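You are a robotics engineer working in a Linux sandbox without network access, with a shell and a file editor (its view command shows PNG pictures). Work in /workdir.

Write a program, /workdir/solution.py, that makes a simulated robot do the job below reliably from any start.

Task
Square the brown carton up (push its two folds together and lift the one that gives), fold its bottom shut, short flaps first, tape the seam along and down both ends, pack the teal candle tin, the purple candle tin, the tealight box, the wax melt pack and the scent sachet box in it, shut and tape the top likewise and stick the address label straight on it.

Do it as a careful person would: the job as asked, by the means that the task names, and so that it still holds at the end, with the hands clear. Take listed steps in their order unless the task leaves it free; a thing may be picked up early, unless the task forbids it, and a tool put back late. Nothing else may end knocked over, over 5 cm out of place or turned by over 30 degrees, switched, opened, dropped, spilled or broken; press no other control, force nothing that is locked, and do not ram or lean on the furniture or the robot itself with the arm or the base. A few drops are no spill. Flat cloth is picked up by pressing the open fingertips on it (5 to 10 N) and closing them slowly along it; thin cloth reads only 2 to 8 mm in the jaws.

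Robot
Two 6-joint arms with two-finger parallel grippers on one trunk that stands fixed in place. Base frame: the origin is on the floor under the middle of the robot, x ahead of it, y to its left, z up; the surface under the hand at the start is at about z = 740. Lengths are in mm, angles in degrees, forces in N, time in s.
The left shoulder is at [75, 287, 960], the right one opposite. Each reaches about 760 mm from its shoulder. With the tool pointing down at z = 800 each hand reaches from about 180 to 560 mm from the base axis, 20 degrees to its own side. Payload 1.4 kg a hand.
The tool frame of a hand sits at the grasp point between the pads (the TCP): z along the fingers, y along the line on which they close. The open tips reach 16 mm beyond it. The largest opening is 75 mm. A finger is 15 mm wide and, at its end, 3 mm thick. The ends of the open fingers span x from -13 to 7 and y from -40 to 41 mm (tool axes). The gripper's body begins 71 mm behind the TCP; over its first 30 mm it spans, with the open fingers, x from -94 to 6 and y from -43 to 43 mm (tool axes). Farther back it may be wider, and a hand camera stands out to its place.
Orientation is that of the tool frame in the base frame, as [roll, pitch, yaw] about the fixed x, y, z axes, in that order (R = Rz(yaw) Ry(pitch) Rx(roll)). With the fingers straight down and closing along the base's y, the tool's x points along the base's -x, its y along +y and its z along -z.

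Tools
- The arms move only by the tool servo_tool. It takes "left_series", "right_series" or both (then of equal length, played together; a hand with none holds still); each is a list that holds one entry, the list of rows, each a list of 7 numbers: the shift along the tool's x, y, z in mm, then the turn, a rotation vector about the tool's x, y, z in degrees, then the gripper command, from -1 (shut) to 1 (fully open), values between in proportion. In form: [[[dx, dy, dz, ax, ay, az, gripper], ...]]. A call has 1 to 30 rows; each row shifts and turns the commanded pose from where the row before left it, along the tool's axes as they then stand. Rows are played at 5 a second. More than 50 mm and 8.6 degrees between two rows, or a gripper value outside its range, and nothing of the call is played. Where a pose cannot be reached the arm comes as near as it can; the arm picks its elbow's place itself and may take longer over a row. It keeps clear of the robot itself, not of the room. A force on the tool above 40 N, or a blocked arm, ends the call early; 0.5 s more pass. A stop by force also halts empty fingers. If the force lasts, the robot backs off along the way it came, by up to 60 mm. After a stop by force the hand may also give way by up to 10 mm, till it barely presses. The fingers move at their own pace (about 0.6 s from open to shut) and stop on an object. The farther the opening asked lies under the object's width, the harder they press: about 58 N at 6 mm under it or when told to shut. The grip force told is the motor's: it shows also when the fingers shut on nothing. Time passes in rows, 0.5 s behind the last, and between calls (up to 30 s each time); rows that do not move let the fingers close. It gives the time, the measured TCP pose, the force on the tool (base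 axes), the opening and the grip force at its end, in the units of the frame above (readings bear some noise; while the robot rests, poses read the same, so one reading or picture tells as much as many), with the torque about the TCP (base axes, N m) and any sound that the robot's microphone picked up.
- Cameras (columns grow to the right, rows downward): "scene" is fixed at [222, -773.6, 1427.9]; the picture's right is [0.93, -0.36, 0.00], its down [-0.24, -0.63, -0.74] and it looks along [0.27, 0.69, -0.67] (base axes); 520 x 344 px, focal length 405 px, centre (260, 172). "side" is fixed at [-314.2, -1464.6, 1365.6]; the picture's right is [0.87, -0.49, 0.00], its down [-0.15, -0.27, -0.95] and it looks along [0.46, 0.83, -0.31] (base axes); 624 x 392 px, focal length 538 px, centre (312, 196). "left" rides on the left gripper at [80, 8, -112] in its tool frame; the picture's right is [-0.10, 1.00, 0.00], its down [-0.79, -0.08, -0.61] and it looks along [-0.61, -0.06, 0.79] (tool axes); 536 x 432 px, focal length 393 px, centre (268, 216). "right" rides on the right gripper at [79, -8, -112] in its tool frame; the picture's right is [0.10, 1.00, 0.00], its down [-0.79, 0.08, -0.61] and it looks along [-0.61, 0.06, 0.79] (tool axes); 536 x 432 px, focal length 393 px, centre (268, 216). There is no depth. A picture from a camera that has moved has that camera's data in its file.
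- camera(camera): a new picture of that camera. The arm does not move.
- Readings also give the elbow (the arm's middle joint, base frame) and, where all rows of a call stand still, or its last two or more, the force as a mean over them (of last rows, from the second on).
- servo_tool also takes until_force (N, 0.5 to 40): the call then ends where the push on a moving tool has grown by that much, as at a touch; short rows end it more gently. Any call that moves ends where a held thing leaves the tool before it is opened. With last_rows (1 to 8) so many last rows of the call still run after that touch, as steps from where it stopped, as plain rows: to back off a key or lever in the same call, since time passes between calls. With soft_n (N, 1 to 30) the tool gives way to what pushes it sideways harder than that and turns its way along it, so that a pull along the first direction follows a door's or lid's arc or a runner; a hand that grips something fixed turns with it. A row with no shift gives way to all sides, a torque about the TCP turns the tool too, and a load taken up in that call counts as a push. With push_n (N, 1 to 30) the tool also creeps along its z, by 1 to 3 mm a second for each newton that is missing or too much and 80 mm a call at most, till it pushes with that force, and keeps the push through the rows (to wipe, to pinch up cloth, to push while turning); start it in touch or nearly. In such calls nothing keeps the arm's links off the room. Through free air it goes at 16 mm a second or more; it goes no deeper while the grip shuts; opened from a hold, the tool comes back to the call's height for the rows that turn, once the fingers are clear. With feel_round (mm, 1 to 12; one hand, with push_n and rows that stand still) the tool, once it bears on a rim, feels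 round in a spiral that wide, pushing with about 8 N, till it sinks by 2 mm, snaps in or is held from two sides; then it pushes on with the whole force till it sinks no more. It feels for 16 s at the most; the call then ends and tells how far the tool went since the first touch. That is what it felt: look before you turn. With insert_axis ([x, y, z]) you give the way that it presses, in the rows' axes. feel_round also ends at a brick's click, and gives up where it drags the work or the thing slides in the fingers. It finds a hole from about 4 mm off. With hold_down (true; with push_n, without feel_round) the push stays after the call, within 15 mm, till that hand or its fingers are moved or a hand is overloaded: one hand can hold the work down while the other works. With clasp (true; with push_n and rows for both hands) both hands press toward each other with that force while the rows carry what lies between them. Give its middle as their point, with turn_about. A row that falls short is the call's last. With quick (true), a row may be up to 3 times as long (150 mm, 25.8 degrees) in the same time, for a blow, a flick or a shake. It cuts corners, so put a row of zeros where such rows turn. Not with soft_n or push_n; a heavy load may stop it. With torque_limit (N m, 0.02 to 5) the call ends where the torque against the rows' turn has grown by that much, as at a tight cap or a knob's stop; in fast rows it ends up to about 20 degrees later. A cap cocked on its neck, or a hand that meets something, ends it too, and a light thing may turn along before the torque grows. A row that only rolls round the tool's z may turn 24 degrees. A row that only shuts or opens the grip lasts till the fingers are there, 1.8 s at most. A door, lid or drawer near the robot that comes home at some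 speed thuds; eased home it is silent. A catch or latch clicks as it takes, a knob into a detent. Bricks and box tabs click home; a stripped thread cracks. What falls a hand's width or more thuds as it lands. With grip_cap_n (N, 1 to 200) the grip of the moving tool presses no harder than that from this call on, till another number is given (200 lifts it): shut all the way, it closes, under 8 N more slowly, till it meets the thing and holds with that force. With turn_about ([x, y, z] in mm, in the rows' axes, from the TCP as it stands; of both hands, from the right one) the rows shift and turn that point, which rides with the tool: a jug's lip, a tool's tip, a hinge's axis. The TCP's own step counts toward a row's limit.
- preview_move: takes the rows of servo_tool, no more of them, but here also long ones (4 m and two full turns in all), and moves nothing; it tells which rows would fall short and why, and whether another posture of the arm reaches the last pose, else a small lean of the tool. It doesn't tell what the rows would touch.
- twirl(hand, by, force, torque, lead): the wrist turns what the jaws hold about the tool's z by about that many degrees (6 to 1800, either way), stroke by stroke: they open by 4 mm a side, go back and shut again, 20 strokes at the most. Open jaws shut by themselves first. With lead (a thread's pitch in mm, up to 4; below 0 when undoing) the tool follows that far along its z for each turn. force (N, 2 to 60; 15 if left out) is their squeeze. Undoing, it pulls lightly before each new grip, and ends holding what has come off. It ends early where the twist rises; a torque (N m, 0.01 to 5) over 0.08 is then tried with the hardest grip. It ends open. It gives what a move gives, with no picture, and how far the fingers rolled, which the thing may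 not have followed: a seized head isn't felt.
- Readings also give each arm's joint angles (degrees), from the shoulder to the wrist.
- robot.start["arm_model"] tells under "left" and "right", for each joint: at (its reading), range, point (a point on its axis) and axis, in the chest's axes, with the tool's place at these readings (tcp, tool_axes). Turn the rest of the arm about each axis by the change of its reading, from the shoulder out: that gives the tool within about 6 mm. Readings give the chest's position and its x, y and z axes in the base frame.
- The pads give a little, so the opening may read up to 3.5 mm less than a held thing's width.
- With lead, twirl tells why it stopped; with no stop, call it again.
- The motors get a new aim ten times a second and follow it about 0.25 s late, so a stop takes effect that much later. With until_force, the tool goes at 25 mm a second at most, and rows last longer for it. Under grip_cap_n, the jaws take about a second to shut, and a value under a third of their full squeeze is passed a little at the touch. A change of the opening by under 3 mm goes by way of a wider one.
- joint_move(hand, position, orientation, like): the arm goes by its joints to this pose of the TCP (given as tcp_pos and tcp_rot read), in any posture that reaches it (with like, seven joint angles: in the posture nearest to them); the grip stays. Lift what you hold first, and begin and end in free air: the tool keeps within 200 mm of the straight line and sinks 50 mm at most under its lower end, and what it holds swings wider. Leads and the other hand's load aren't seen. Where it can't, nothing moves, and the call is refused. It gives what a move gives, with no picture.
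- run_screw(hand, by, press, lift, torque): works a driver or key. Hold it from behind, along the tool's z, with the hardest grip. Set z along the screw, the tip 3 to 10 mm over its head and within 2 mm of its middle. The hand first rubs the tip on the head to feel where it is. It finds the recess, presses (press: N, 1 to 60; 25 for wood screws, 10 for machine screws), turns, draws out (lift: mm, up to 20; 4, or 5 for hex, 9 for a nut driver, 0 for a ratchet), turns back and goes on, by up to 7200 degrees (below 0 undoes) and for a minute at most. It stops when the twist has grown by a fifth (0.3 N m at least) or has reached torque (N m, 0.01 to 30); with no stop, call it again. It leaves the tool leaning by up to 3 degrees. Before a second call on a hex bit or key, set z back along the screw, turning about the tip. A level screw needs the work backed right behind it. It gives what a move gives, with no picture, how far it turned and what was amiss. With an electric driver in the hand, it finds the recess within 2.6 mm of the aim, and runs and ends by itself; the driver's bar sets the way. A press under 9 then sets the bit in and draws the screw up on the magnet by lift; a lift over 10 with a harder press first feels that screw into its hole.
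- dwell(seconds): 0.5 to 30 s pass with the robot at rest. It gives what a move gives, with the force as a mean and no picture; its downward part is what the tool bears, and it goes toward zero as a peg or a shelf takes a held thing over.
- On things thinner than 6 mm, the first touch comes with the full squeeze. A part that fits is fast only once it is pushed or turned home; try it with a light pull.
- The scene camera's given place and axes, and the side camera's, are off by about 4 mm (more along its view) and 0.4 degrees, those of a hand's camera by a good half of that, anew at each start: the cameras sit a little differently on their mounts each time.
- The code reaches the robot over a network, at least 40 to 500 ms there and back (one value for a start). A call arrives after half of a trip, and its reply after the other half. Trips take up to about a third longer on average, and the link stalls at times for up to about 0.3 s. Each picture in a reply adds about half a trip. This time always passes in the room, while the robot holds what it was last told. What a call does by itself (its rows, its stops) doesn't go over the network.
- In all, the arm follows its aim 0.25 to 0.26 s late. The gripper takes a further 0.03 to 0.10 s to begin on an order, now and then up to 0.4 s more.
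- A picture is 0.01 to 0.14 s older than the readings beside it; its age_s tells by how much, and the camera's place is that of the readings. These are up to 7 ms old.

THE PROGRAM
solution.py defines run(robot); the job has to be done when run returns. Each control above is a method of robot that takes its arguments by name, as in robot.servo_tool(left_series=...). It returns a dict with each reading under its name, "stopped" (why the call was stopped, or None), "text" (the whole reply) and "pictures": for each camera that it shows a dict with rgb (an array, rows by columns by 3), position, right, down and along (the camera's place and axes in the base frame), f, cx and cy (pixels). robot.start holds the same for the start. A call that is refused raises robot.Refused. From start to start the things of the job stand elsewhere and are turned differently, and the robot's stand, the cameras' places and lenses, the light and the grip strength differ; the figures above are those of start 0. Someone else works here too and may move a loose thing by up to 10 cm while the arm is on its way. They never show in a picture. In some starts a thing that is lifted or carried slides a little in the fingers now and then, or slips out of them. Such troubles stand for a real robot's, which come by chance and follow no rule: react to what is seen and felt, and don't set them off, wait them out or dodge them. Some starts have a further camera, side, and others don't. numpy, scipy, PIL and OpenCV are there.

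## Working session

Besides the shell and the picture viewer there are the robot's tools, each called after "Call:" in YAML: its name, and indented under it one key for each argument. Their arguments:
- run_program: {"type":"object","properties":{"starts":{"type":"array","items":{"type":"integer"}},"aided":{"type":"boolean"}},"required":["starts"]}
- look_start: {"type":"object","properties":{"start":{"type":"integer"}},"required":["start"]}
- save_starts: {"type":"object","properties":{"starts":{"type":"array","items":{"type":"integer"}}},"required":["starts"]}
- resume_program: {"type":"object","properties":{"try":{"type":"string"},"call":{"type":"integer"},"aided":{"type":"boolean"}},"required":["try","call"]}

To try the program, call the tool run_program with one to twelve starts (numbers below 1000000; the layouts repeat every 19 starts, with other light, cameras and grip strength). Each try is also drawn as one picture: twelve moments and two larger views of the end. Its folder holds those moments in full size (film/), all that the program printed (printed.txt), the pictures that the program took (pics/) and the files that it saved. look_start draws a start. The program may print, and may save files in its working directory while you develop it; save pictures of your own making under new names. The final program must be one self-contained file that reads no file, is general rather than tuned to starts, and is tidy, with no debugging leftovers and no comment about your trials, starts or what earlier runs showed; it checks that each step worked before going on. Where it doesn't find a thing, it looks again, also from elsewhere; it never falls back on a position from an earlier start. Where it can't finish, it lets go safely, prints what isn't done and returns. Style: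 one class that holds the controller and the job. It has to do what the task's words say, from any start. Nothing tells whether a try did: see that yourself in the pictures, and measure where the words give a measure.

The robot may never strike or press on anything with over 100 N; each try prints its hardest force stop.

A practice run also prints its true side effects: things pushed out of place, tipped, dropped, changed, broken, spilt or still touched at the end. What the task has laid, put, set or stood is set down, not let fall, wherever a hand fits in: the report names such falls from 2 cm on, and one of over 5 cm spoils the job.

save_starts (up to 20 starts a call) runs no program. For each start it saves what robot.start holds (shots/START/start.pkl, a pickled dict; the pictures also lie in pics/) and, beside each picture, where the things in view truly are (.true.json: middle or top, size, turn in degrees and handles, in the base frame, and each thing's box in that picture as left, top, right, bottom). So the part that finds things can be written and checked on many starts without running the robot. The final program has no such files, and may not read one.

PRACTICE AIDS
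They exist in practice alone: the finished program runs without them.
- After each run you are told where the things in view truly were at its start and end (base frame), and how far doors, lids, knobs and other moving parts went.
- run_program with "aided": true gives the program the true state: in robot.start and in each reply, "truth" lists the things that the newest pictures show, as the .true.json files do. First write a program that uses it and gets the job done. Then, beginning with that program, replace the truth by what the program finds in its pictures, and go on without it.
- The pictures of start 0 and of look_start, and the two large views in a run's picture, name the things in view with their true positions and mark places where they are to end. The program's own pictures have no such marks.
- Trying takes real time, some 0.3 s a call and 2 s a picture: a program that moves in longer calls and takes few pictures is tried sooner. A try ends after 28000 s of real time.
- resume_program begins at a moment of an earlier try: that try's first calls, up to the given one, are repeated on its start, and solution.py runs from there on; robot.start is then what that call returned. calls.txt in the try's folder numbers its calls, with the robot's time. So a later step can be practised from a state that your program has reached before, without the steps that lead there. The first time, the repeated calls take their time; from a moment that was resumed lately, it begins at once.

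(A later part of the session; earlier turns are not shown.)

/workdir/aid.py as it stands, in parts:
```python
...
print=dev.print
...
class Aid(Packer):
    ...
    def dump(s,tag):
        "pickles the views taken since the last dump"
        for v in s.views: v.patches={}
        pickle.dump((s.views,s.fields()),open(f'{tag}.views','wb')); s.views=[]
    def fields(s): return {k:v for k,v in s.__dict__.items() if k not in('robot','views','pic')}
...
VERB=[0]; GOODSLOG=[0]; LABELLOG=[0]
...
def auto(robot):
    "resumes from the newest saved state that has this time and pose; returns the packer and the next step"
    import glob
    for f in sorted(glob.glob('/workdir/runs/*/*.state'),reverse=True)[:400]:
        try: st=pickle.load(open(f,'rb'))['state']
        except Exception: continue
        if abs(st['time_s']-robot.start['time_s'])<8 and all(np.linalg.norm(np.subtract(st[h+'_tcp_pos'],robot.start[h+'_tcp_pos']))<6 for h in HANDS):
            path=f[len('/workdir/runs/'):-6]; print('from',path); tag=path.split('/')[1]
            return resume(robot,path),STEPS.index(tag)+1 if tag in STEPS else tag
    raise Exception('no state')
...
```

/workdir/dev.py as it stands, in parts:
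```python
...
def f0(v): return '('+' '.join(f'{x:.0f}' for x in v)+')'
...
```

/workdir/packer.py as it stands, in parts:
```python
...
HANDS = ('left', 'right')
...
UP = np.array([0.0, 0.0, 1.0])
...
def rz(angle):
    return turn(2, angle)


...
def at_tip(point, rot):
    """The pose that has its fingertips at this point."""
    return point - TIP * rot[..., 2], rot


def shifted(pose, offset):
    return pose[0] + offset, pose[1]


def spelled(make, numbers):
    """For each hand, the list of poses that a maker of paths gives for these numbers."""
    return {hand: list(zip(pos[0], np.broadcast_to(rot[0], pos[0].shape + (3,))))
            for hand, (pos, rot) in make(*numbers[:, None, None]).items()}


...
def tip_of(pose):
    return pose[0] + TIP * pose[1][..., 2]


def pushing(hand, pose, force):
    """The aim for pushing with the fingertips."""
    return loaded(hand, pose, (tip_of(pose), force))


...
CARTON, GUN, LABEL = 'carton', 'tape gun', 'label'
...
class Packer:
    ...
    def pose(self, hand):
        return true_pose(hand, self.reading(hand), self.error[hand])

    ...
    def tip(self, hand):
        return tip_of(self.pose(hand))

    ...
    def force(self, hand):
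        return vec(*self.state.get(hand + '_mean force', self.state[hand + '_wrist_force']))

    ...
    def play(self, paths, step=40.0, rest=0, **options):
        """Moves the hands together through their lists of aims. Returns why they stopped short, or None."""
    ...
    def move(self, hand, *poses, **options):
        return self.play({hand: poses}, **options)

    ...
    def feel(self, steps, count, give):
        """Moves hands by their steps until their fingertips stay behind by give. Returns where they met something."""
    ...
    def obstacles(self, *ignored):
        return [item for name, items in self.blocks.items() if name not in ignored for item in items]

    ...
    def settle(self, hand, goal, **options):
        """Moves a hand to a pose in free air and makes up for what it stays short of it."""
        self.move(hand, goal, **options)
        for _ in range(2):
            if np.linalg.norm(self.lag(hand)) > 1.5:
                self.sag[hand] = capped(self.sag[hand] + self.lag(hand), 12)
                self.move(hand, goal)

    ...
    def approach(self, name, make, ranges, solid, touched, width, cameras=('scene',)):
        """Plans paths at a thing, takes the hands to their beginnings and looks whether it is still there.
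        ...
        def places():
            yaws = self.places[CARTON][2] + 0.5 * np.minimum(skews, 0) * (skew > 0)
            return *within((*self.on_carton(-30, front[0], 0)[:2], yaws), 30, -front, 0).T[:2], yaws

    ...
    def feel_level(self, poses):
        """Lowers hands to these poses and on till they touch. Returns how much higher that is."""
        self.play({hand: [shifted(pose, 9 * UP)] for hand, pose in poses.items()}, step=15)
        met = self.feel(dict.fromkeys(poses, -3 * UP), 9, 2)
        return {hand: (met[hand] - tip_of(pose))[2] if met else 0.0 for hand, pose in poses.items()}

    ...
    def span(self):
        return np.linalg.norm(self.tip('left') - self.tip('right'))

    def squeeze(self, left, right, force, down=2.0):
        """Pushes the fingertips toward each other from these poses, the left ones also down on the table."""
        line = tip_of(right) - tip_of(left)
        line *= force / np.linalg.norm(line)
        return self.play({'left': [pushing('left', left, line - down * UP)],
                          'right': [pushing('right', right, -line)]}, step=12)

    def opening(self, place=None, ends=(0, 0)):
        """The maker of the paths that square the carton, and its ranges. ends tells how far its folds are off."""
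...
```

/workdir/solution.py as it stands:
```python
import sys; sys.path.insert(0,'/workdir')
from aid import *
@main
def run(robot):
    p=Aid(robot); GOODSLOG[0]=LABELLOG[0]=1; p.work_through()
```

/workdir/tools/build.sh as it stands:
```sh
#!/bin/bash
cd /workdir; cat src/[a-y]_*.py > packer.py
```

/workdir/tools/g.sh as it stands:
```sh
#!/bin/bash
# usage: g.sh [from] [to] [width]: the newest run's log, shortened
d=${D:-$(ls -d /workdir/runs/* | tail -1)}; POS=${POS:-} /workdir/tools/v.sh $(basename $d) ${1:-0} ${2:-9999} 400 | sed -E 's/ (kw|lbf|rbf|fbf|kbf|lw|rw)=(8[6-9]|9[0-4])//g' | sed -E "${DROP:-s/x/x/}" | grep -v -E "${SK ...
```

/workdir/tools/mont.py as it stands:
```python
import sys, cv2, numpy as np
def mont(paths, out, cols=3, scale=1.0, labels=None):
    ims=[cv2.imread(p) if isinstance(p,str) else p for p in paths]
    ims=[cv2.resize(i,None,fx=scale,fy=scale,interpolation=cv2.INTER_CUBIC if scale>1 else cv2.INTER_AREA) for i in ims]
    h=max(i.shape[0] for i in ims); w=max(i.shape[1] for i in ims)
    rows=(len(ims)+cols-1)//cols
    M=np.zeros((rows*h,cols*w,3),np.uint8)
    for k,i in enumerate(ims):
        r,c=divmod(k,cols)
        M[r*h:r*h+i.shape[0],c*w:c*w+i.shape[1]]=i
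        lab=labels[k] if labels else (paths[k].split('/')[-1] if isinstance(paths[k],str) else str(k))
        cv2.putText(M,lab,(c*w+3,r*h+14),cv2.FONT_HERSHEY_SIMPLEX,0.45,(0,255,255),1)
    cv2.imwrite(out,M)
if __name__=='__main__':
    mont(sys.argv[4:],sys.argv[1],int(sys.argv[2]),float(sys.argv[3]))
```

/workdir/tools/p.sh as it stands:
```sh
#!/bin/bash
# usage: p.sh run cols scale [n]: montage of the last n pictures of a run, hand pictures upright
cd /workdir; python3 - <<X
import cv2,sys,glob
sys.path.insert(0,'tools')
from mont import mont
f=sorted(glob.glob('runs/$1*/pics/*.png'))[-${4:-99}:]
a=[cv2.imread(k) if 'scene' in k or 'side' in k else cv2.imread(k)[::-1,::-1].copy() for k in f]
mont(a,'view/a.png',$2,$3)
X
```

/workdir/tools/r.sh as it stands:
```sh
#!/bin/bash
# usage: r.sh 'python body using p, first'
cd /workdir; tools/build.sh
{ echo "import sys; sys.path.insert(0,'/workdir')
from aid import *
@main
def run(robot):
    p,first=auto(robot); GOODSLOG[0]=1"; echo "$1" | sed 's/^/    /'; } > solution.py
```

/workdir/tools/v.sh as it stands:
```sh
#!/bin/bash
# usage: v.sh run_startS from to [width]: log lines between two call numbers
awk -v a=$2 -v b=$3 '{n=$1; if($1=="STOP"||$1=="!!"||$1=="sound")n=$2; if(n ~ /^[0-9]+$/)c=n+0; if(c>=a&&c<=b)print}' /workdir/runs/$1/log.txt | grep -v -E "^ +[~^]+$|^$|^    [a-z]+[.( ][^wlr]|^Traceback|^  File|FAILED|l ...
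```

```bash
cd /workdir && F='^ *(File|raise|self|step|~|\^|lambda|return|path|numbers|form|skew)'; for s in 1 5 8; do echo S$s; D=runs/091_start$s tools/g.sh $(grep '##### shut' runs/091_start$s/log.txt | awk '{print $4}') 9999 150 | grep -v -E "$F| roll | plan |spot tape" | tail -26; done
```

```text
S1
235 let go C(310 -236 866)y-44t90 fbf=52 kbf=53 lbf=99 rbf=95
##### shut call 235 t 408.3
 STOP 243 stopped in row 4 (right hand): the force on the tool passed its limit at 40 N (the readings are from after the stop); the commanded pose is 
244 gun 21.8 C(310 -236 866)y-44t90 fbf=52 rbf=95
255 spot carton (376 -184 -46) moved (-2 -8 9) 0.96 0.77 err ?
258 spot carton (375 -186 -45) moved (-1 -2 0) 1.00 0.38 err (10 -3 -1)
263 met (-4.4 5.2) C(309 -235 866)y-44t90 fbf=52 lbf=99 rbf=95
264 shoved 9.1 C(317 -206 878)y-54t94 fbf=52 lbf=99 rbf=95
265 released C(314 -208 866)y-54t90 fbf=52 kbf=53 lbf=99 rbf=95
268 spot carton (388 -168 -56) moved (-2 2 1) 0.90 0.85 err ?
270 spot carton (388 -168 -55) moved (-0 -0 0) 0.94 0.82 err (9 -2 -1)
275 seam 4.5 1.7 0.109 0.006 C(314 -208 866)y-54t90 lbf=99 rbf=95
275 down C(314 -208 866)y-54t90 lbf=99 rbf=95
280 gun 21.8 C(314 -208 866)y-54t90 lbf=99 rbf=95
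285 roller 10.5 39.2 C(314 -208 866)y-54t90 G(483 -330 1076)t90 lbf=98 rbf=95
288 roller -0.5 37.8 C(314 -208 866)y-54t90 G(493 -324 1076)t90 lbf=98 rbf=95
336 taped C(340 -234 866)y-47t90 G(252 -7 988)t91 lbf=98 rbf=95
 sound 338 snap
347 spot carton (407 -185 -50) moved (15 -19 4) 1.00 0.92 err ?
354 tape contrast [27 28 28 27 27 27 27 27 27 27 27 27 27] [4 4 4 4 3 3 3] [33 32 32 32 31 31 31] C(340 -234 866)y-47t90
##### tape call 354 t 610.7
357 spot carton (407 -188 -48) moved (1 -3 1) 0.90 0.33 err (9 -4 -1)
373 inspect (153, 177, 90) [ 429.7 -183. -36.5 3.1] [0.6 0.6 0.3 0.6 1. 1. 1. 1. ] C(371 -239 866)y-36t90
 why left slack 11@0 q[ 67. 17. 113. 13. 111. 107.]; solid 46 robot ball -10 moment 1; touched 19 0 ball -39 moment 2; gap 110@0
 why right slack -5@0 q[-14. 61. 33. 93. 49. -51.]; solid 62 robot ball -1 moment 0; touched -8 0 ball -10 moment 9; gap 110@0
packer.Failed: there is no room for the hands at the carton
S5
##### tape call 364 t 784.2
367 spot carton (425 -189 -48) moved (2 -1 -1) 0.98 0.68 err (3 -6 -0)
373 met (-0.5 1.8) C(367 -236 866)y-46t90 lbf=97
374 shoved 2.1 C(439 -126 856)y-56t117
375 released C(476 -109 792)y-62t90
381 inspect (153, 177, 90) [ 408.4 -153.7 -62.7 -3.8] [0.5 0.5 0.8 0.8 0.8 0.8] C(476 -109 792)y-62t90
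384 spot carton (412 -152 -62) moved (3 2 1) 0.85 0.68 err (2 -3 -0)
390 met (-2.3 1.3) C(476 -106 792)y-62t90
391 shoved 1.6 C(367 -171 742)y-56t0
392 released C(368 -170 742)y-55t0
398 inspect (180, 153, 90) [ 396.6 -157.9 -57.2 -1.2] [0.9 0.9 0.9 0.9 0.5 0.5] C(368 -170 742)y-55t0
401 spot carton (402 -158 -55) moved (5 0 2) 1.00 1.00 err (32 15 -0)
403 pinched 0.0 C(405 -163 742)y-53t0
411 inspect (180, 153, 90) [ 436. -148.8 -56.4 -1.7] [0.5 0.5 0.9 0.9 0.6 0.9] C(408 -161 742)y-54t0
414 spot carton (442 -148 -54) moved (6 1 2) 1.00 1.00 err (32 16 0)
416 pinched 0.1 C(442 -153 742)y-52t0
424 inspect (180, 153, 90) [ 470.5 -138.9 -53.4 -1.4] [0.5 0.5 0.9 0.9 0.9 0.9] C(442 -153 742)y-52t0
427 spot carton (475 -139 -51) moved (5 0 2) 1.00 1.00 err (31 17 1)
429 pinched 0.0 C(478 -144 742)y-48t0
437 inspect (180, 153, 90) [ 509.2 -125.5 -49.9 -1.1] [0.5 0.4 0.9 0.9 0.2 0.9] C(481 -142 742)y-49t0
440 spot carton (513 -126 -48) moved (4 -0 2) 1.00 1.00 err (30 18 1)
442 pinched 0.1 C(498 -145 752)y-44t8
450 inspect (180, 153, 90) [ 516.9 -124.1 -50.8 -1.7] [0.4 0.5 0.5 0.9 0.5 0.9] C(491 -139 742)y-48t0
 try: f(robot)
 p=Aid(robot); GOODSLOG[0]=LABELLOG[0]=1; p.work_through()
packer.Failed: the carton could not be turned over
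S8
309 shoved 3.9 C(338 -195 872)y-54t92 fbf=49 lbf=97 rbf=99
310 released C(337 -198 866)y-54t90 fbf=49 kbf=53 lbf=97 rbf=99
313 spot carton (400 -158 -53) moved (-0 2 3) 0.92 1.00 err ?
316 spot carton (400 -158 -53) moved (0 0 0) 0.93 0.98 err (-1 -2 1)
323 seam 4.5 -1.4 0.1 0.006 C(337 -197 866)y-54t90 lbf=97 rbf=99
323 down C(337 -197 866)y-54t90 lbf=97 rbf=99
329 gun 21.9 C(337 -197 866)y-54t90 lbf=97 rbf=99
334 roller -3.5 37.8 C(337 -197 866)y-54t90 G(519 -311 1077)t90 lbf=97 rbf=99
 sound 375 snap
377 taped C(368 -223 866)y-47t90 G(347 -75 1033)t89 lbf=97 rbf=99
388 spot carton (423 -177 -48) moved (20 -22 7) 0.92 1.00 err ?
397 tape contrast [27 27 27 28 28 28 28 28 27 28 28 27 28] [11 10 9 9 9 9 9] [35 34 33 0 0 0 0] C(367 -224 866)y-47t90
##### tape call 397 t 728.9
400 spot carton (422 -179 -47) moved (-1 -2 1) 1.00 0.27 err (-3 -5 0)
406 met (-0.9 1.9) C(370 -225 866)y-46t90 lbf=97 rbf=99
407 shoved 3.6 C(441 -128 864)y-58t121 lbf=97 rbf=97
408 released C(480 -105 792)y-58t90 lbf=96 rbf=96
414 inspect (153, 177, 90) [ 416.6 -148.9 -57.4 -2.4] [0.6 0.6 0.6 0.6 0.9 0.9 0.9 0.9] C(480 -105 792)y-58t90
417 spot carton (414 -153 -58) moved (-2 -4 -1) 1.00 0.37 err (-3 -4 -1)
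423 met (-1.8 0.8) C(480 -100 792)y-58t90 lbf=96 rbf=96
424 shoved 3.7 C(374 -167 744)y-57t1 lbf=96 rbf=96
425 released C(372 -166 742)y-57t0 lbf=96 rbf=96
431 inspect (180, 153, 90) [ 402.2 -148.3 -58.6 0.1] [0.9 0.9 0.9 0.9 0.5 0.5 0.5 0.5] C(372 -166 742)y-57t0 rbf=96
434 spot carton (404 -148 -57) moved (2 0 2) 1.00 0.93 err (30 21 0)
436 pinched 0.0 C(410 -158 742)y-57t0 lbf=96 rbf=96
packer.Failed: the left hand finds no free way
```

```bash
cd /workdir && for s in 1 5 6 8; do echo S$s; POS='s/x/x/' D=runs/091_start$s tools/g.sh 34 $(grep '##### upend' runs/091_start$s/log.txt | awk '{print $4}') 170 | grep -E "drag|met|open|over|squared|pinched|inspect|STOP|spot carton|bent|back" | sed -E '/met/!s/ [LR]\([^)]*\)\([^)]*\)//g; s/ kw=178//' | grep -v -E 'spot carton.*moved \(-?[0-9] -?[0-9] -?[0-2]\)'; done; grep -h levels runs/091_start*/log.txt | cut -c1-40 | tr '\n' ';'
```

```text
S1
69 plan drag 1.00 [-120. 0. -55. 30. 110. 0. 0. 10.] 0.3s
93 dragged 2 8 C(361 -154 742)y-83t0
97 spot carton (381 -229 -82) moved (6 -5 4) 0.97 0.60 err (12 3 1)
97 plan opening 1.00 [-1. 2. -6. 30.] 0.9s
105 plan opening 0.58 [ 0. -1. 7. 23.] 2.3s
123 met [ 411. -393.7 748.9] L(352 -33 738)(0 1 5) R(410 -390 749)(2 -5 -0) C(360 -136 742)y-83t0
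147 over C(369 -156 742)y-81t0 kw=45 lw=135 rw=135
150 squared C(370 -162 742)y-81t0
153 spot carton (383 -162 -80) moved (12 -6 1) 0.97 0.63 err (12 0 1)
155 pinched 2.6 C(372 -161 742)y-80t1 kbf=-15
168 inspect (153, 177, 0) [ 391.1 -168.2 -55.6 3.3] [0.7 0.9 0.7 0.9 0.2 0.4] C(312 -205 866)y-56t90
S5
69 plan drag 1.00 [ 0. 0. 0. 10.] 0.1s
87 dragged 1 5 C(398 -222 742)y-82t0
90 spot carton (407 -303 -82) moved (2 -7 8) 1.00 1.00 err (0 -3 -0)
90 plan drag 1.00 [-126. 5. -61. 35. 104. -2. 2. 6.] 0.3s
108 dragged 2 6 C(403 -214 742)y-88t0
113 plan opening 1.00 [-2. 1. -1. 10.] 1.1s
132 met [ 410.1 -465.6 742.5] L(396 -102 740)(2 -1 4) R(410 -462 742)(1 -5 -2) C(402 -201 743)y-88t0
157 over C(400 -211 742)y-88t0 kw=45 lw=135
160 squared C(401 -208 742)y-87t0
163 spot carton (403 -215 -87) moved (2 10 1) 1.00 0.85 err (2 -6 -0)
165 pinched 2.8 C(400 -208 743)y-87t2 kbf=-14
177 inspect (153, 177, 0) [ 391.9 -157.5 -55.5 1.8] [0.9 0.9 0.9 0.9 0.3 0.4] C(328 -193 866)y-55t90
S6
51 plan drag 1.00 [-120. 0. -55. 30. 110. 0. 0. 10.] 0.4s
69 dragged 2 2 C(380 -136 742)y-89t0
73 plan opening 0.99 [-1. 1. 2. 17.] 0.9s
91 met [ 379.8 -371. 746.3] L(369 -10 741)(2 -1 2) R(380 -369 746)(1 -4 -1) C(381 -114 742)y-89t0
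111 spot carton (376 -187 -89) moved (2 19 0) 0.88 1.00 err (-4 3 0)
111 plan drag 1.00 [ 0. 0. 0. 10.] 0.1s
126 dragged 1 1 C(381 -139 742)y-89t0
129 plan opening 1.00 [-1. 1. -3. 20.] 0.9s
137 plan opening 0.99 [ 0. -1. 1. 20.] 0.8s
154 met [ 387.4 -378.8 745.1] L(368 -17 741)(-2 0 2) R(387 -376 745)(0 -4 -1)
179 over kw=45 lw=135 rw=135
182 squared
188 pinched 2.6 C(382 -137 743)y-87t1 kbf=-14
201 inspect (153, 177, 0) [ 394.8 -156.5 -54.9 2.7] [0.9 0.9 0.9 0.9 0.4 0.4] C(331 -190 866)y-56t90
S8
75 plan drag 1.00 [ 0. 0. 0. 10.] 0.2s
91 dragged 1 5 C(418 -131 742)y-96t0
94 plan opening 1.00 [ 2. 1. -4. 27.] 0.7s
112 met [ 391.6 -379. 742.6] L(434 -12 740)(2 -1 2) R(392 -375 743)(-0 -3 1) C(419 -113 742)y-95t0
132 spot carton (409 -186 -95) moved (-2 20 2) 1.00 1.00 err (0 4 -0)
132 plan opening 1.00 [-2. 3. 4. 25.] 0.7s
150 met [ 392. -360.2 741.9] L(433 7 740)(1 -2 4) R(392 -357 742)(-0 -4 1) C(417 -95 742)y-93t0
177 over C(431 -115 742)y-91t0 kw=45 ltf=4 lw=135 rw=135
180 squared C(430 -117 742)y-92t0 kw=96 lw=84 rw=84
184 spot carton (429 -122 -93) moved (11 -6 4) 0.82 1.00 err (0 3 -1)
186 pinched 2.7 C(428 -116 744)y-92t2 kbf=-13 kw=98 lw=82 rw=82
198 inspect (153, 177, 0) [ 398.9 -162.3 -55.5 9.8] [0.6 1. 0.6 1. 0.2 0.4] C(330 -193 866)y-56t90
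205 pinched 2.7 C(329 -192 866)y-55t90 kw=100 lw=80 rw=80
206 bent C(341 -275 868)y-73t80 kw=45 lw=135 rw=135
208 back C(340 -204 866)y-58t90
217 inspect (153, 177, 0) [ 403.3 -160.4 -57.2 -1.9] [0.9 0.9 0.9 0.9] C(341 -204 866)y-57t90
113 levels (-3.3 5.4) L(351 -33 738)(-1 ;115 levels (0.8 1.6) L(343 -86 742)(-4 8;84 levels (3.1 0.2) L(306 -124 744)(-0 1;122 levels (-0.9 -0.5) L(396 -102 739)(-;81 levels (0.0 2.3) L(369 -10 741)(-1 1 ;144 levels (0.1 1.6) L(368 -17 741)(0 -0;103 levels (-0.7 -1.5) L(433 -13 740)(1 ;141 levels (-0.6 -1.3) L(432 7 740)(-3 2;
```

```bash
cd /workdir && cat >> aid.py <<'E'
def _marked(name):
    def f(s,*a,**k):
        if hasattr(s,'pic'): pickle.dump(s.fields(),open(f'{name}@{s.calls}.state','wb'))
        loud=name in LOUD_IN and not VERB[0]
        if loud: VERB[0]=1
        try: return getattr(super(Aid,s),name)(*a,**k)
        finally:
            if loud: VERB[0]=0
    return f
LOUD_IN=set()
for _n in 'square stand_up shove fold_long tape take_gun stow true_up turn_over drag carry take_label tape_up tape_down fold hold_flaps'.split(): setattr(Aid,_n,_marked(_n))
E
sed -i "s/reverse=True)\[:400\]/reverse=True)[:3000]/" aid.py
cat > tools/f.sh <<'E'
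#!/bin/bash
# usage: f.sh run_startS from to [width]: log lines without tracebacks, plans and quiet spots
D=/workdir/runs/$1 /workdir/tools/g.sh ${2:-0} ${3:-9999} ${4:-160} | grep -v -E '^ *(File|raise|self|step|~|\^|lambda|return|path|numbers|form|skew|try:|p=|\(|for |if )' | grep -v -E 'plan [a-z_]+ (1.00|0.[6-9])|spot .*moved \(-?[0-5] -?[0-5] -?[0-2]\) (0.[89]|1.0)' | sed 's/ kw=178//'
E
chmod +x tools/f.sh; tools/r.sh 'LOUD_IN.add("square"); p.gun_home=None; p.clear_zone(); p.bring(p.flat); print(p.square(25))'
```

```text
(no output)
```

Call:
resume_program:
  try: "091_start2"
  call: 32
  aided: true

```text
start 2: the program ran to its end; ended at 250 s after 116 calls; force stops 0; side effects: none; picture: runs/092_start2/film.png
truly, at the start (base frame, mm): candle tin middle [361.0, 0.0, 759.0], turned -98.0 degrees; brown carton inside top [278.0, -225.0, 818.0], turned -90.0 degrees; candle tin middle [392.0, 83.0, 759.0], turned 67.0 degrees; tealight box middle [497.0, -110.0, 758.0], turned -101.0 degrees; wax melt pack middle [379.0, 208.0, 752.0], turned -154.0 degrees; scent sachet box middle [230.0, 93.0, 751.0], turned 160.0 degrees; address label middle [466.0, 10.0, 815.0], turned -90.0 degrees; brown carton back wall middle [323.0, -375.0, 751.0], turned to 178.0 degrees (shut 90.0, open 0.0); brown carton back top flap middle [412.0, -375.0, 751.0], turned to 0.0 degrees (shut 90.0, open 0.0); brown carton right wall middle [323.0, -405.0, 744.0], turned to 2.0 degrees (shut 90.0, open 0.0); brown carton left wall middle [323.0, -195.0, 748.0], turned to 2.0 degrees (shut 90.0, open 0.0); brown carton back bottom flap middle [234.0, -375.0, 751.0], turned to 0.0 degrees (shut 90.0, open 0.0); brown carton front top flap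 middle [412.0, -225.0, 742.0], turned to 0.0 degrees (shut 90.0, open 0.0); brown carton right top flap middle [408.0, -405.0, 744.0], turned to -0.0 degrees (shut 90.0, open 0.0); brown carton left top flap middle [408.0, -195.0, 748.0], turned to 0.0 degrees (shut 90.0, open 0.0); brown carton right bottom flap middle [238.0, -405.0, 744.0], turned to -0.0 degrees (shut 90.0, open 0.0)
truly, at the end (base frame, mm): brown carton middle [349.0, -189.0, 742.0], turned -82.0 degrees; candle tin middle [320.0, 86.0, 759.0], turned -129.0 degrees; brown carton inside top [305.0, -196.0, 818.0], turned -82.0 degrees; candle tin middle [392.0, 83.0, 759.0], turned 67.0 degrees; tealight box middle [270.0, -51.0, 758.0], turned -109.0 degrees; wax melt pack middle [379.0, 208.0, 752.0], turned -154.0 degrees; scent sachet box middle [230.0, 93.0, 751.0], turned 160.0 degrees; address label middle [466.0, 10.0, 815.0], turned -90.0 degrees; brown carton left wall middle [344.0, -160.0, 748.0], turned to 2.0 degrees (shut 90.0, open 0.0); brown carton right wall middle [375.0, -368.0, 744.0], turned to 2.0 degrees (shut 90.0, open 0.0); brown carton left top flap middle [428.0, -147.0, 748.0], turned to 0.0 degrees (shut 90.0, open 0.0); brown carton back wall middle [371.0, -338.0, 751.0], turned to 178.0 degrees (shut 90.0, open 0.0); brown carton left bottom flap middle [260.0, -172.0, 748.0], turned to 0.0 degrees (shut 90.0, open 0.0); brown carton right top flap middle [459.0, -355.0, 744.0], turned to 0.0 degrees (shut 90.0, open 0.0); brown carton right bottom flap middle [291.0, -380.0, 744.0], turned to -0.0 degrees (shut 90.0, open 0.0); red tape gun middle [357.0, -626.0, 769.0], turned 10.0 degrees
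truly, parts that move: brown carton back wall turns from 90 (shut) to 0 (open) degrees: 178 at the start, 178 to 178 on the way, 178 at the end; brown carton back top flap turns from 90 (shut) to 0 (open) degrees: 0 at the start, 0 to 0 on the way, 0 at the end; brown carton right wall turns from 90 (shut) to 0 (open) degrees: 2 at the start, 2 to 2 on the way, 2 at the end; brown carton left wall turns from 90 (shut) to 0 (open) degrees: 2 at the start, 2 to 2 on the way, 2 at the end; brown carton back bottom flap turns from 90 (shut) to 0 (open) degrees: 0 at the start, 0 to 0 on the way, 0 at the end; brown carton front top flap turns from 90 (shut) to 0 (open) degrees: 0 at the start, 0 to 0.1 on the way, 0.1 at the end; brown carton right top flap turns from 90 (shut) to 0 (open) degrees: -0 at the start, -0 to -0 on the way, 0 at the end; brown carton left top flap turns from 90 (shut) to 0 (open) degrees: 0 at the start, 0 to 0 on the way, 0 at the end
```

```bash
cd /workdir; ls runs/092*/*.state | xargs -n1 basename | tr '\n' ' '; POS='s/x/x/' tools/f.sh 092_start2 105 143 170
```

```text
carry@52.state carry@72.state drag@94.state square@113.state 110 dragged 1 3 R(372 -272 753)(-1 -2 12) C(356 -208 742)y-86t0
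113 spot carton (369 -280 -87) moved (-6 -8 -1) 0.96 0.82 err (10 7 -1)
 114 R(383 -480 811)lag(-1.1 2.7 -0.9)(-1 2 1) C(356 -208 742)y-86t0
 115 L(357 -87 809)lag(-0.0 2.9 1.2)(-1 0 1) C(356 -208 742)y-86t0
 117 L(350 -80 752)lag(1.3 -1.2 -1.4)(-0 1 1) R(379 -476 753)lag(0.2 1.5 -1.8)(1 -2 0) C(356 -208 742)y-86t0
 118 L(350 -80 750)lag(1.7 -1.4 -1.9)(-0 -0 0) R(379 -476 749)lag(0.7 1.5 -1.5)(-2 1 1) C(356 -208 742)y-86t0
 119 L(350 -80 746)lag(1.7 -1.4 -1.3)(-2 1 1) R(379 -474 746)lag(0.3 -0.4 -0.9)(-3 2 1) C(356 -208 742)y-86t0
 120 L(351 -81 745)lag(0.7 -0.6 -2.5)(-1 1 2) R(379 -474 744)lag(0.3 -0.4 -1.8)(-4 2 2) C(356 -208 742)y-86t0
 121 L(351 -82 742)lag(0.3 1.0 -3.3)(-3 3 4) R(380 -475 740)lag(-0.6 0.5 -0.9)(-2 3 1) C(356 -208 742)y-86t0
 122 L(351 -82 741)lag(0.8 1.1 -5.1)(-5 9 14) R(379 -474 738)lag(-0.1 0.1 -1.7)(-3 2 2) C(356 -208 742)y-86t0
 123 R(380 -474 737)lag(-0.2 -0.4 -4.4)(4 -7 7) C(356 -208 742)y-86t0
 124 L(351 -82 742)lag(-2.9 7.1 -4.8)(-0 1 2) C(356 -208 742)y-86t0
 125 R(379 -473 743)lag(0.9 -1.5 0.2)(1 -1 1) C(356 -207 742)y-86t0
 126 R(378 -468 740)lag(0.8 -0.9 2.9)(2 -2 -1) C(354 -204 742)y-86t0
 127 R(379 -464 742)lag(-0.2 -0.4 0.5)(3 -3 -2) C(354 -199 742)y-85t0
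 128 R(378 -460 743)lag(-0.1 0.2 0.5)(2 -3 -1) C(353 -195 742)y-85t0
 129 R(379 -454 743)lag(-1.1 0.1 0.3)(2 -2 -1) C(351 -190 742)y-83t0
 130 R(380 -453 741)lag(-2.7 3.6 1.8)(2 -4 -1) C(351 -190 742)y-83t0
 131 R(383 -452 741)lag(-5.4 7.5 2.4)(3 -5 -1) C(350 -190 742)y-83t0
131 met [ 382.9 -455.8 740.5] L(351 -82 742)(-2 1 4) R(383 -452 741)(3 -5 -1) C(350 -190 742)y-83t0
 132 R(380 -464 745)lag(-1.3 1.0 -2.5)(-3 3 1) C(350 -191 742)y-83t0
 133 R(378 -463 744)lag(1.0 -0.5 -0.6)(1 -0 0) C(350 -191 742)y-83t0
 134 R(376 -454 741)lag(1.9 0.2 2.2)(2 -3 -1) C(350 -190 742)y-83t0
 135 L(350 -84 743)lag(0.9 -6.4 4.8)(-1 4 3) R(379 -453 744)lag(-2.7 8.5 5.0)(2 -5 -2) C(351 -190 743)y-82t1
 136 L(350 -85 744)lag(1.9 -15.7 10.7)(0 4 1) R(379 -452 744)lag(-4.7 16.0 9.5)(-1 -3 0) C(351 -190 743)y-82t1
 137 L(350 -85 744)lag(2.6 -16.4 11.5)(-1 6 0) R(378 -450 767)lag(-3.4 13.6 10.9)(2 -6 -1) C(351 -190 749)y-82t4
 138 L(350 -86 744)lag(4.3 -25.3 19.1)(0 6 1) R(379 -449 770)lag(-5.3 20.3 12.6)(-0 -6 -0) C(351 -190 750)y-82t5
 139 L(349 -86 745)lag(5.7 -34.0 25.9)(-1 10 -0) R(379 -448 769)lag(-6.6 27.3 17.8)(3 -11 -1) C(351 -190 750)y-82t5
 140 L(348 -87 745)lag(6.8 -42.1 34.1)(-1 14 0) R(380 -447 770)lag(-9.0 33.8 22.4)(2 -14 1) C(351 -190 750)y-82t5
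 141 L(348 -88 746)lag(8.0 -50.2 42.3)(-4 16 2) R(380 -447 770)lag(-9.2 40.4 27.9)(4 -17 1) C(350 -190 750)y-81t5
 142 L(347 -89 746)lag(9.0 -58.0 50.5)(-3 19 0) R(380 -445 769)lag(-10.2 46.0 34.0)(3 -18 1) C(349 -190 750)y-81t5
 143 L(347 -86 744)lag(7.6 -31.0 24.0)(-2 10 3) R(382 -448 768)lag(-9.3 24.2 17.4)(-0 -7 1) C(350 -190 750)y-81t5
```

```bash
cd /workdir && tools/r.sh 'LOUD_IN.add("square"); print(p.square(37))'
```

```text
(no output)
```

Call:
resume_program:
  try: "092_start2"
  call: 113
  aided: true

```text
start 2: the program ran to its end; ended at 269 s after 50 calls; force stops 0; side effects: none; picture: runs/093_start2/film.png
truly, at the start (base frame, mm): candle tin middle [361.0, 0.0, 759.0], turned -98.0 degrees; brown carton inside top [278.0, -225.0, 818.0], turned -90.0 degrees; candle tin middle [392.0, 83.0, 759.0], turned 67.0 degrees; tealight box middle [497.0, -110.0, 758.0], turned -101.0 degrees; wax melt pack middle [379.0, 208.0, 752.0], turned -154.0 degrees; scent sachet box middle [230.0, 93.0, 751.0], turned 160.0 degrees; address label middle [466.0, 10.0, 815.0], turned -90.0 degrees; brown carton back wall middle [323.0, -375.0, 751.0], turned to 178.0 degrees (shut 90.0, open 0.0); brown carton back top flap middle [412.0, -375.0, 751.0], turned to 0.0 degrees (shut 90.0, open 0.0); brown carton right wall middle [323.0, -405.0, 744.0], turned to 2.0 degrees (shut 90.0, open 0.0); brown carton left wall middle [323.0, -195.0, 748.0], turned to 2.0 degrees (shut 90.0, open 0.0); brown carton back bottom flap middle [234.0, -375.0, 751.0], turned to 0.0 degrees (shut 90.0, open 0.0); brown carton front top flap middle [412.0, -225.0, 742.0], turned to 0.0 degrees (shut 90.0, open 0.0); brown carton right top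 flap middle [408.0, -405.0, 744.0], turned to -0.0 degrees (shut 90.0, open 0.0); brown carton left top flap middle [408.0, -195.0, 748.0], turned to 0.0 degrees (shut 90.0, open 0.0); brown carton right bottom flap middle [238.0, -405.0, 744.0], turned to -0.0 degrees (shut 90.0, open 0.0)
truly, at the end (base frame, mm): candle tin middle [318.0, 96.0, 759.0], turned -126.0 degrees; brown carton inside top [301.0, -207.0, 818.0], turned -79.0 degrees; candle tin middle [393.0, 92.0, 759.0], turned 63.0 degrees; tealight box middle [268.0, -47.0, 758.0], turned -103.0 degrees; wax melt pack middle [379.0, 208.0, 752.0], turned -154.0 degrees; scent sachet box middle [230.0, 93.0, 751.0], turned 160.0 degrees; address label middle [466.0, 10.0, 815.0], turned -90.0 degrees; label feeder middle [499.0, 10.0, 777.0], turned -90.0 degrees; brown carton back wall middle [374.0, -346.0, 751.0], turned to 178.0 degrees (shut 90.0, open 0.0); brown carton right wall middle [380.0, -375.0, 744.0], turned to 2.0 degrees (shut 90.0, open 0.0); brown carton back top flap middle [461.0, -328.0, 751.0], turned to 0.1 degrees (shut 90.0, open 0.0); brown carton back bottom flap middle [287.0, -363.0, 751.0], turned to 0.1 degrees (shut 90.0, open 0.0); brown carton right bottom flap middle [296.0, -391.0, 744.0], turned to 0.0 degrees (shut 90.0, open 0.0); brown carton left wall middle [339.0, -169.0, 748.0], turned to 2.0 degrees (shut 90.0, open 0.0); brown carton left top flap middle [422.0, -153.0, 748.0], turned to 0.0 degrees (shut 90.0, open 0.0); brown carton left bottom flap middle [256.0, -185.0, 748.0], turned to 0.0 degrees (shut 90.0, open 0.0)
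truly, parts that move: brown carton back wall turns from 90 (shut) to 0 (open) degrees: 178 at the start, 178 to 178 on the way, 178 at the end; brown carton back top flap turns from 90 (shut) to 0 (open) degrees: 0 at the start, 0 to 0.1 on the way, 0.1 at the end; brown carton right wall turns from 90 (shut) to 0 (open) degrees: 2 at the start, 2 to 2 on the way, 2 at the end; brown carton left wall turns from 90 (shut) to 0 (open) degrees: 2 at the start, 2 to 2 on the way, 2 at the end; brown carton back bottom flap turns from 90 (shut) to 0 (open) degrees: 0 at the start, 0 to 0.1 on the way, 0.1 at the end; brown carton front top flap turns from 90 (shut) to 0 (open) degrees: 0 at the start, 0 to 0.1 on the way, 0 at the end; brown carton right top flap turns from 90 (shut) to 0 (open) degrees: -0 at the start, -0 to -0 on the way, 0 at the end; brown carton left top flap turns from 90 (shut) to 0 (open) degrees: 0 at the start, 0 to 0 on the way, 0 at the end
```

```bash
cd /workdir && POS='s/x/x/' tools/f.sh 093_start2 139 163 170 | sed -E 's/lag\([^)]*\)//g'
```

```text
 139 L(346 -86 744)(-2 9 -0) R(380 -449 767)(1 -7 1) left(347 -159 754)a0
 140 L(346 -87 745)(0 8 1) R(381 -448 768)(2 -9 -0) left(347 -159 754)a0
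 141 L(344 -88 746)(1 10 1) R(383 -447 768)(1 -11 1) left(345 -159 754)a0
 142 L(344 -88 746)(-4 17 0) R(382 -446 767)(3 -16 0) left(345 -159 754)a0
 143 L(341 -90 747)(-2 17 -2) R(385 -445 769)(1 -14 2) left(344 -159 754)a0
 144 L(340 -91 747)(-0 18 0) R(385 -443 769)(3 -19 1) left(343 -159 754)a0
 145 L(337 -92 748)(-4 21 -1) R(387 -441 770)(3 -19 1) left(341 -160 755)a0
 146 L(333 -93 748)(-3 21 1) R(389 -439 772)(4 -22 2) left(338 -160 755)a0
 147 L(333 -94 748)(-5 29 3) R(389 -439 773)(5 -27 2) left(338 -160 755)a0
 STOP 148 stopped in row 1 (left hand): the arm was blocked (hand on something outside); the commanded pose is now the measured one
 148 L(331 -86 744)(0 -1 0) R(394 -449 766)(0 -0 0) left(338 -162 748)a0
 149 L(357 -124 775)(-0 -1 -0) R(369 -396 821)(2 -2 -0) left(339 -169 748)a0
 150 L(356 -122 773)(-0 1 1) R(368 -387 838)(2 -2 -0) left(339 -169 748)a0
 151 L(356 -116 768)(-0 0 0) R(369 -370 861)(2 -1 -0) left(339 -169 748)a0
 152 L(355 -104 759)(0 0 1) R(371 -348 882)(0 1 -1) left(339 -169 748)a0
 153 L(354 -97 754)(1 -0 1) R(371 -333 893)(-1 0 -1) left(339 -169 748)a0
 154 L(354 -96 755)(0 -1 2) R(371 -308 901)(2 -1 -1) left(339 -169 748)a0
 155 L(354 -96 755)(0 -0 1) R(369 -281 899)(2 -1 1) left(339 -169 748)a0
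 156 L(354 -95 753)(-1 -1 2) R(371 -257 895)(-1 1 -1) left(339 -169 748)a0
 157 L(355 -87 747)(-0 -0 3) R(371 -255 888)(-2 -2 -1) left(339 -169 748)a0
 158 L(354 -87 745)(1 0 2) R(370 -239 883)(-3 -2 -0) left(339 -169 748)a0
 159 L(343 28 826)(-0 0 -3) R(369 -231 883)(-3 -2 -1) left(339 -169 748)a0
 160 R(364 -174 840)(-2 -1 1) left(339 -169 748)a0
160 over L(343 28 826)(0 0 -1) R(364 -174 840)(-2 -1 1) left(339 -169 748)a0
 162 R(372 -329 895)(2 0 -1) back(374 -346 751)a0
 163 R(376 -361 933)(2 -0 -0) back(374 -346 751)a0
163 squared L(343 27 827)(1 -0 -0) R(376 -361 933)(2 -0 -0) back(374 -346 751)a0
True
```

```bash
cd /workdir && cat > tools/sq.py <<'E'
from aid import *
def prep(self,up=4):
    make, ranges = self.opening()
    numbers = self.approach(CARTON, make, ranges, lambda: self.obstacles('table', CARTON), lambda: self.blocks['table'], 0)
    paths = spelled(make, numbers); place = self.places[CARTON]; along = rz(place[2])[:, 0]
    levels = self.feel_level({hand: paths[hand][1] for hand in HANDS})
    stop = shifted(paths['left'][1], levels['left'] * UP); fold = shifted(paths['right'][1], (levels['right'] + up) * UP)
    self.move('left', pushing('left', stop, -3 * UP)); self.move('right', shifted(fold, 6 * UP), fold)
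    met = self.feel({'right': -5 * along}, 12, 5)['right']
    fold = shifted(fold, (met - tip_of(fold)) @ along * along)
    self.settle('right', shifted(fold, 7 * along)); self.move('right', shifted(fold, -2 * along))
    return stop,fold,along,numbers
def trial(p,stop,fold,along,rows):
    axis=np.cross(UP,along)
    for f,dl,dr,lift,down in rows:
        R=lambda a:Rotation.from_rotvec(axis*a,degrees=True).as_matrix()
        l=at_tip(tip_of(stop),R(dl)@stop[1]); r=at_tip(tip_of(fold)+lift*UP,R(dr)@fold[1])
        p.squeeze(l,r,f,down)
        W=[t for t in p.seen if t['name'].endswith(' wall') and 'now' in t]
        a=[round(180-t['now'] if 'back' in t['name'] else t['now'],1) for t in W][:1]
        print(p.calls,(f,dl,dr,lift,down),'ang',a,'span',round(p.span(),1),'L',f0(p.tip('left')-tip_of(stop)),f0(p.force('left')),'R',f0(p.tip('right')-tip_of(fold)),'lean',*[round(np.degrees(np.arcsin(p.pose(h)[1][:,2]@along))) for h in HANDS])
        if a and a[0]>8: return True
E
tools/r.sh 'sys.path.insert(0,"/workdir/tools"); from sq import prep,trial
stop,fold,along,n=prep(p); p.cam("left"); p.cam("right"); p.cam("scene")
trial(p,stop,fold,along,[(4,0,0,0,2),(7,0,0,0,2),(7,0,0,25,2),(14,0,0,25,4),(20,0,0,25,7),(20,0,0,25,10),(20,0,-10,25,7),(20,0,-20,25,7),(20,0,-30,25,7),(20,0,-15,25,7),(20,0,0,25,7),(20,0,12,25,7),(20,0,0,25,7),(20,10,0,25,7),(20,20,0,25,7),(20,0,0,25,7),(20,-12,0,25,7),(20,0,0,25,7),(20,0,0,50,7),(20,0,0,75,7)])
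p.cam("left"); p.cam("right"); p.cam("scene")'
```

```text
(no output)
```

Call:
resume_program:
  try: "092_start2"
  call: 113
  aided: true

```text
start 2: the program ran to its end; ended at 256 s after 48 calls; force stops 0; side effects: pk carton is still touched; pk carton left is still touched; pk carton right is still touched; picture: runs/094_start2/film.png
truly, at the start (base frame, mm): candle tin middle [361.0, 0.0, 759.0], turned -98.0 degrees; brown carton inside top [278.0, -225.0, 818.0], turned -90.0 degrees; candle tin middle [392.0, 83.0, 759.0], turned 67.0 degrees; tealight box middle [497.0, -110.0, 758.0], turned -101.0 degrees; wax melt pack middle [379.0, 208.0, 752.0], turned -154.0 degrees; scent sachet box middle [230.0, 93.0, 751.0], turned 160.0 degrees; address label middle [466.0, 10.0, 815.0], turned -90.0 degrees; brown carton back wall middle [323.0, -375.0, 751.0], turned to 178.0 degrees (shut 90.0, open 0.0); brown carton back top flap middle [412.0, -375.0, 751.0], turned to 0.0 degrees (shut 90.0, open 0.0); brown carton right wall middle [323.0, -405.0, 744.0], turned to 2.0 degrees (shut 90.0, open 0.0); brown carton left wall middle [323.0, -195.0, 748.0], turned to 2.0 degrees (shut 90.0, open 0.0); brown carton back bottom flap middle [234.0, -375.0, 751.0], turned to 0.0 degrees (shut 90.0, open 0.0); brown carton front top flap middle [412.0, -225.0, 742.0], turned to 0.0 degrees (shut 90.0, open 0.0); brown carton right top flap middle [408.0, -405.0, 744.0], turned to -0.0 degrees (shut 90.0, open 0.0); brown carton left top flap middle [408.0, -195.0, 748.0], turned to 0.0 degrees (shut 90.0, open 0.0); brown carton right bottom flap middle [238.0, -405.0, 744.0], turned to -0.0 degrees (shut 90.0, open 0.0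)
truly, at the end (base frame, mm): candle tin middle [320.0, 86.0, 759.0], turned -129.0 degrees; brown carton inside top [297.0, -178.0, 841.0], turned -80.0 degrees; candle tin middle [392.0, 83.0, 759.0], turned 67.0 degrees; tealight box middle [269.0, -50.0, 758.0], turned -109.0 degrees; wax melt pack middle [379.0, 208.0, 752.0], turned -154.0 degrees; scent sachet box middle [230.0, 93.0, 751.0], turned 160.0 degrees; address label middle [466.0, 10.0, 815.0], turned -90.0 degrees; brown carton left wall middle [338.0, -158.0, 766.0], turned to 2.1 degrees (shut 90.0, open 0.0); brown carton right wall middle [374.0, -360.0, 812.0], turned to 2.1 degrees (shut 90.0, open 0.0); brown carton left bottom flap middle [254.0, -173.0, 766.0], turned to 0.0 degrees (shut 90.0, open 0.0); brown carton right top flap middle [458.0, -345.0, 811.0], turned to 0.0 degrees (shut 90.0, open 0.0); brown carton back wall middle [369.0, -330.0, 811.0], turned to 177.9 degrees (shut 90.0, open 0.0); brown carton left top flap middle [422.0, -143.0, 766.0], turned to 0.0 degrees (shut 90.0, open 0.0); brown carton right bottom flap middle [291.0, -375.0, 812.0], turned to 0.0 degrees (shut 90.0, open 0.0); brown carton front bottom flap middle [256.0, -204.0, 767.0], turned to 0.0 degrees (shut 90.0, open 0.0); brown carton back top flap middle [456.0, -314.0, 811.0], turned to 0.0 degrees (shut 90.0, open 0.0)
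truly, parts that move: brown carton back wall turns from 90 (shut) to 0 (open) degrees: 178 at the start, 177.9 to 178 on the way, 177.9 at the end; brown carton back top flap turns from 90 (shut) to 0 (open) degrees: 0 at the start, 0 to 0 on the way, 0 at the end; brown carton right wall turns from 90 (shut) to 0 (open) degrees: 2 at the start, 2 to 2.1 on the way, 2.1 at the end; brown carton left wall turns from 90 (shut) to 0 (open) degrees: 2 at the start, 2 to 2.1 on the way, 2.1 at the end; brown carton back bottom flap turns from 90 (shut) to 0 (open) degrees: 0 at the start, 0 to 0 on the way, 0 at the end; brown carton front top flap turns from 90 (shut) to 0 (open) degrees: 0 at the start, 0 to 0.1 on the way, 0.1 at the end; brown carton right top flap turns from 90 (shut) to 0 (open) degrees: -0 at the start, -0 to -0 on the way, 0 at the end; brown carton left top flap turns from 90 (shut) to 0 (open) degrees: 0 at the start, 0 to 0 on the way, 0 at the end
```

```bash
cd /workdir && tail -22 runs/094*/log.txt | cut -c1-150; tools/p.sh 094 3 0.8 6
```

```text
114 plan opening 0.76 [ 1. 22. -0.  6.] 1.8s
117 spot carton (365 -277 -86) moved (-4 3 1) 1.00 0.33 err ?
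139 (4, 0, 0, 0, 2) ang [2.0] span 370.3 L (-2 -2 0) (-2 6 2) R (-0 3 0) lean 26 -33
140 (7, 0, 0, 0, 2) ang [2.0] span 368.0 L (-3 -4 1) (-2 6 -0) R (0 5 1) lean 26 -34
141 (7, 0, 0, 25, 2) ang [2.0] span 367.4 L (-3 -3 1) (-1 5 1) R (-0 6 24) lean 26 -34
142 (14, 0, 0, 25, 4) ang [2.0] span 364.1 L (-3 -5 2) (0 11 4) R (-0 8 27) lean 27 -35
143 (20, 0, 0, 25, 7) ang [2.0] span 360.3 L (-5 -7 2) (-1 17 3) R (2 11 27) lean 27 -35
144 (20, 0, 0, 25, 10) ang [2.0] span 361.6 L (-4 -5 1) (-1 14 7) R (2 11 27) lean 27 -35
145 (20, 0, -10, 25, 7) ang [2.0] span 360.3 L (-5 -6 2) (0 17 6) R (6 11 26) lean 26 -26
146 (20, 0, -20, 25, 7) ang [2.0] span 360.1 L (-5 -6 2) (-1 18 6) R (11 12 24) lean 26 -16
147 (20, 0, -30, 25, 7) ang [2.0] span 359.6 L (-5 -6 2) (0 17 6) R (12 12 23) lean 26 -6
148 (20, 0, -15, 25, 7) ang [2.0] span 360.6 L (-5 -6 2) (-0 18 5) R (8 11 26) lean 26 -19
149 (20, 0, 0, 25, 7) ang [2.0] span 360.2 L (-5 -6 2) (-1 19 7) R (6 11 28) lean 26 -35
150 (20, 0, 12, 25, 7) ang [2.0] span 359.9 L (-13 -11 2) (-2 10 0) R (13 9 25) lean 28 -46
151 (20, 0, 0, 25, 7) ang [2.0] span 359.1 L (-14 -11 2) (-3 13 4) R (12 9 24) lean 28 -35
152 (20, 10, 0, 25, 7) ang [2.0] span 358.9 L (-14 -11 2) (-4 18 3) R (11 10 25) lean 19 -35
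153 (20, 20, 0, 25, 7) ang [2.1] span 359.1 L (-15 -11 1) (-5 20 6) R (10 10 25) lean 10 -35
154 (20, 0, 0, 25, 7) ang [2.1] span 359.3 L (-14 -9 2) (-1 14 7) R (10 11 26) lean 27 -35
155 (20, -12, 0, 25, 7) ang [2.1] span 360.8 L (-14 -6 2) (-2 12 3) R (9 13 26) lean 38 -36
156 (20, 0, 0, 25, 7) ang [2.1] span 359.1 L (-15 -8 2) (-4 20 7) R (10 12 26) lean 27 -35
157 (20, 0, 0, 50, 7) ang [2.1] span 358.8 L (-15 -9 2) (-2 18 8) R (6 15 53) lean 27 -36
158 (20, 0, 0, 75, 7) ang [2.1] span 358.1 L (-15 -8 2) (-4 16 9) R (2 20 80) lean 27 -37
```

View /workdir/view/a.png

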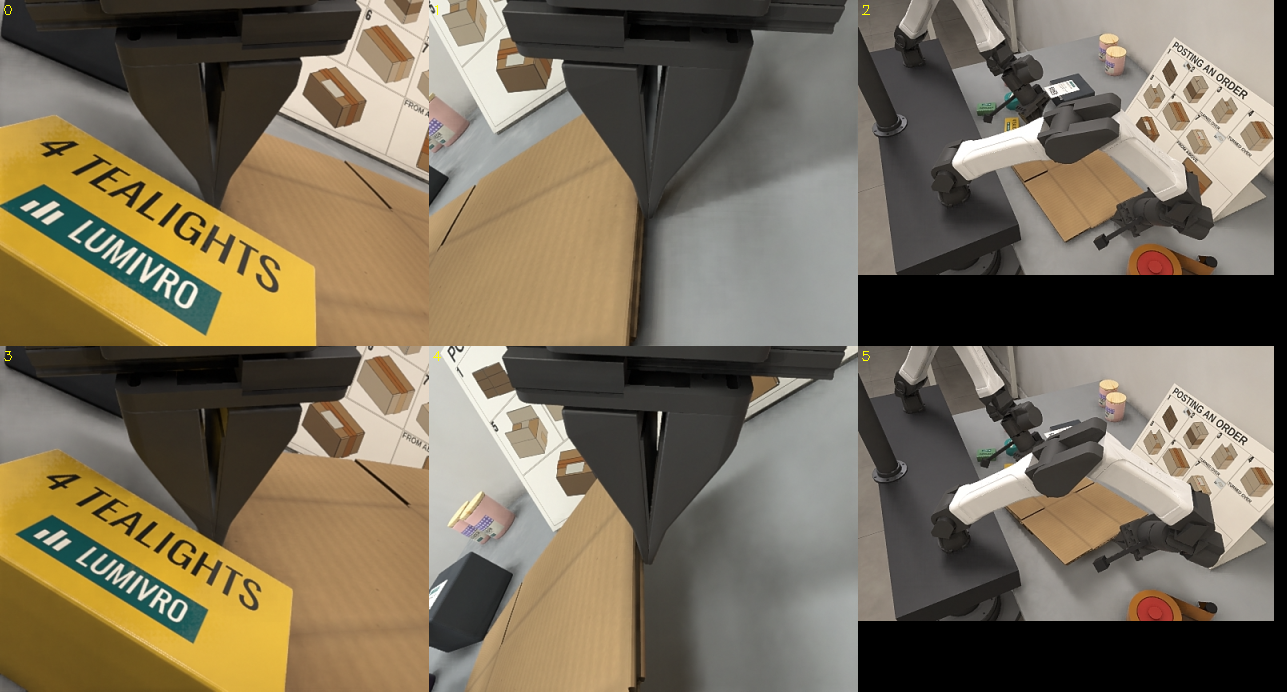

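```bash
cd /workdir && cat >> tools/sq.py <<'E'
def ang(p):
    W=[t for t in p.seen if t['name'].endswith(' wall') and 'now' in t]
    return [round(180-t['now'] if 'back' in t['name'] else t['now'],1) for t in W][0]
def scan(p,stop,fold,along,rows):
    axis=np.cross(UP,along); R=lambda a:Rotation.from_rotvec(axis*a,degrees=True).as_matrix()
    for hr,dl,dr,hl,down in rows:
        l=at_tip(tip_of(stop)+hl*UP,R(dl)@stop[1]); r=at_tip(tip_of(fold)+hr*UP,R(dr)@fold[1])
        p.play({'left':[pushing('left',shifted(l,-5*along),-down/2*UP)],'right':[shifted(r,7*along)]},step=12)
        p.settle('right',shifted(r,7*along)); p.play({'left':[pushing('left',l,-down/2*UP)],'right':[shifted(r,-2*along)]})
        p.squeeze(l,r,4,down); z=[(p.tip('left')-tip_of(stop))[2],(p.tip('right')-tip_of(fold))[2]]; p.squeeze(l,r,8,down); o=[]
        for f in (8,13,17,21,25):
            p.squeeze(l,shifted(r,25*UP),f,down); o.append((ang(p),round(p.span())))
            if o[-1][0]>2.5: break
        print(p.calls,(hr,dl,dr,hl,down),'z',f1(z),*[f'{a}/{s}' for a,s in o],'L',f0(p.tip('left')-tip_of(stop)),'R',f0(p.tip('right')-tip_of(fold)))
        p.squeeze(l,shifted(r,25*UP),6,down); p.squeeze(l,r,3,down)
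        p.play({'left':[shifted(l,-5*along)],'right':[shifted(r,7*along)]},step=12)
        if ang(p)>4: print('open',ang(p)); return
E
tools/r.sh 'sys.path.insert(0,"/workdir/tools"); from sq import *
stop,fold,along,n=prep(p); p.cam("scene")
scan(p,stop,fold,along,[(-2,0,0,0,2),(1.5,0,0,0,2),(3,0,0,0,2),(0,0,0,0,8),(0,-15,0,0,8),(0,0,12,0,8),(1.5,-15,12,0,8),(3,0,0,0,8),(4.5,0,0,0,8)])'
```

```text
(no output)
```

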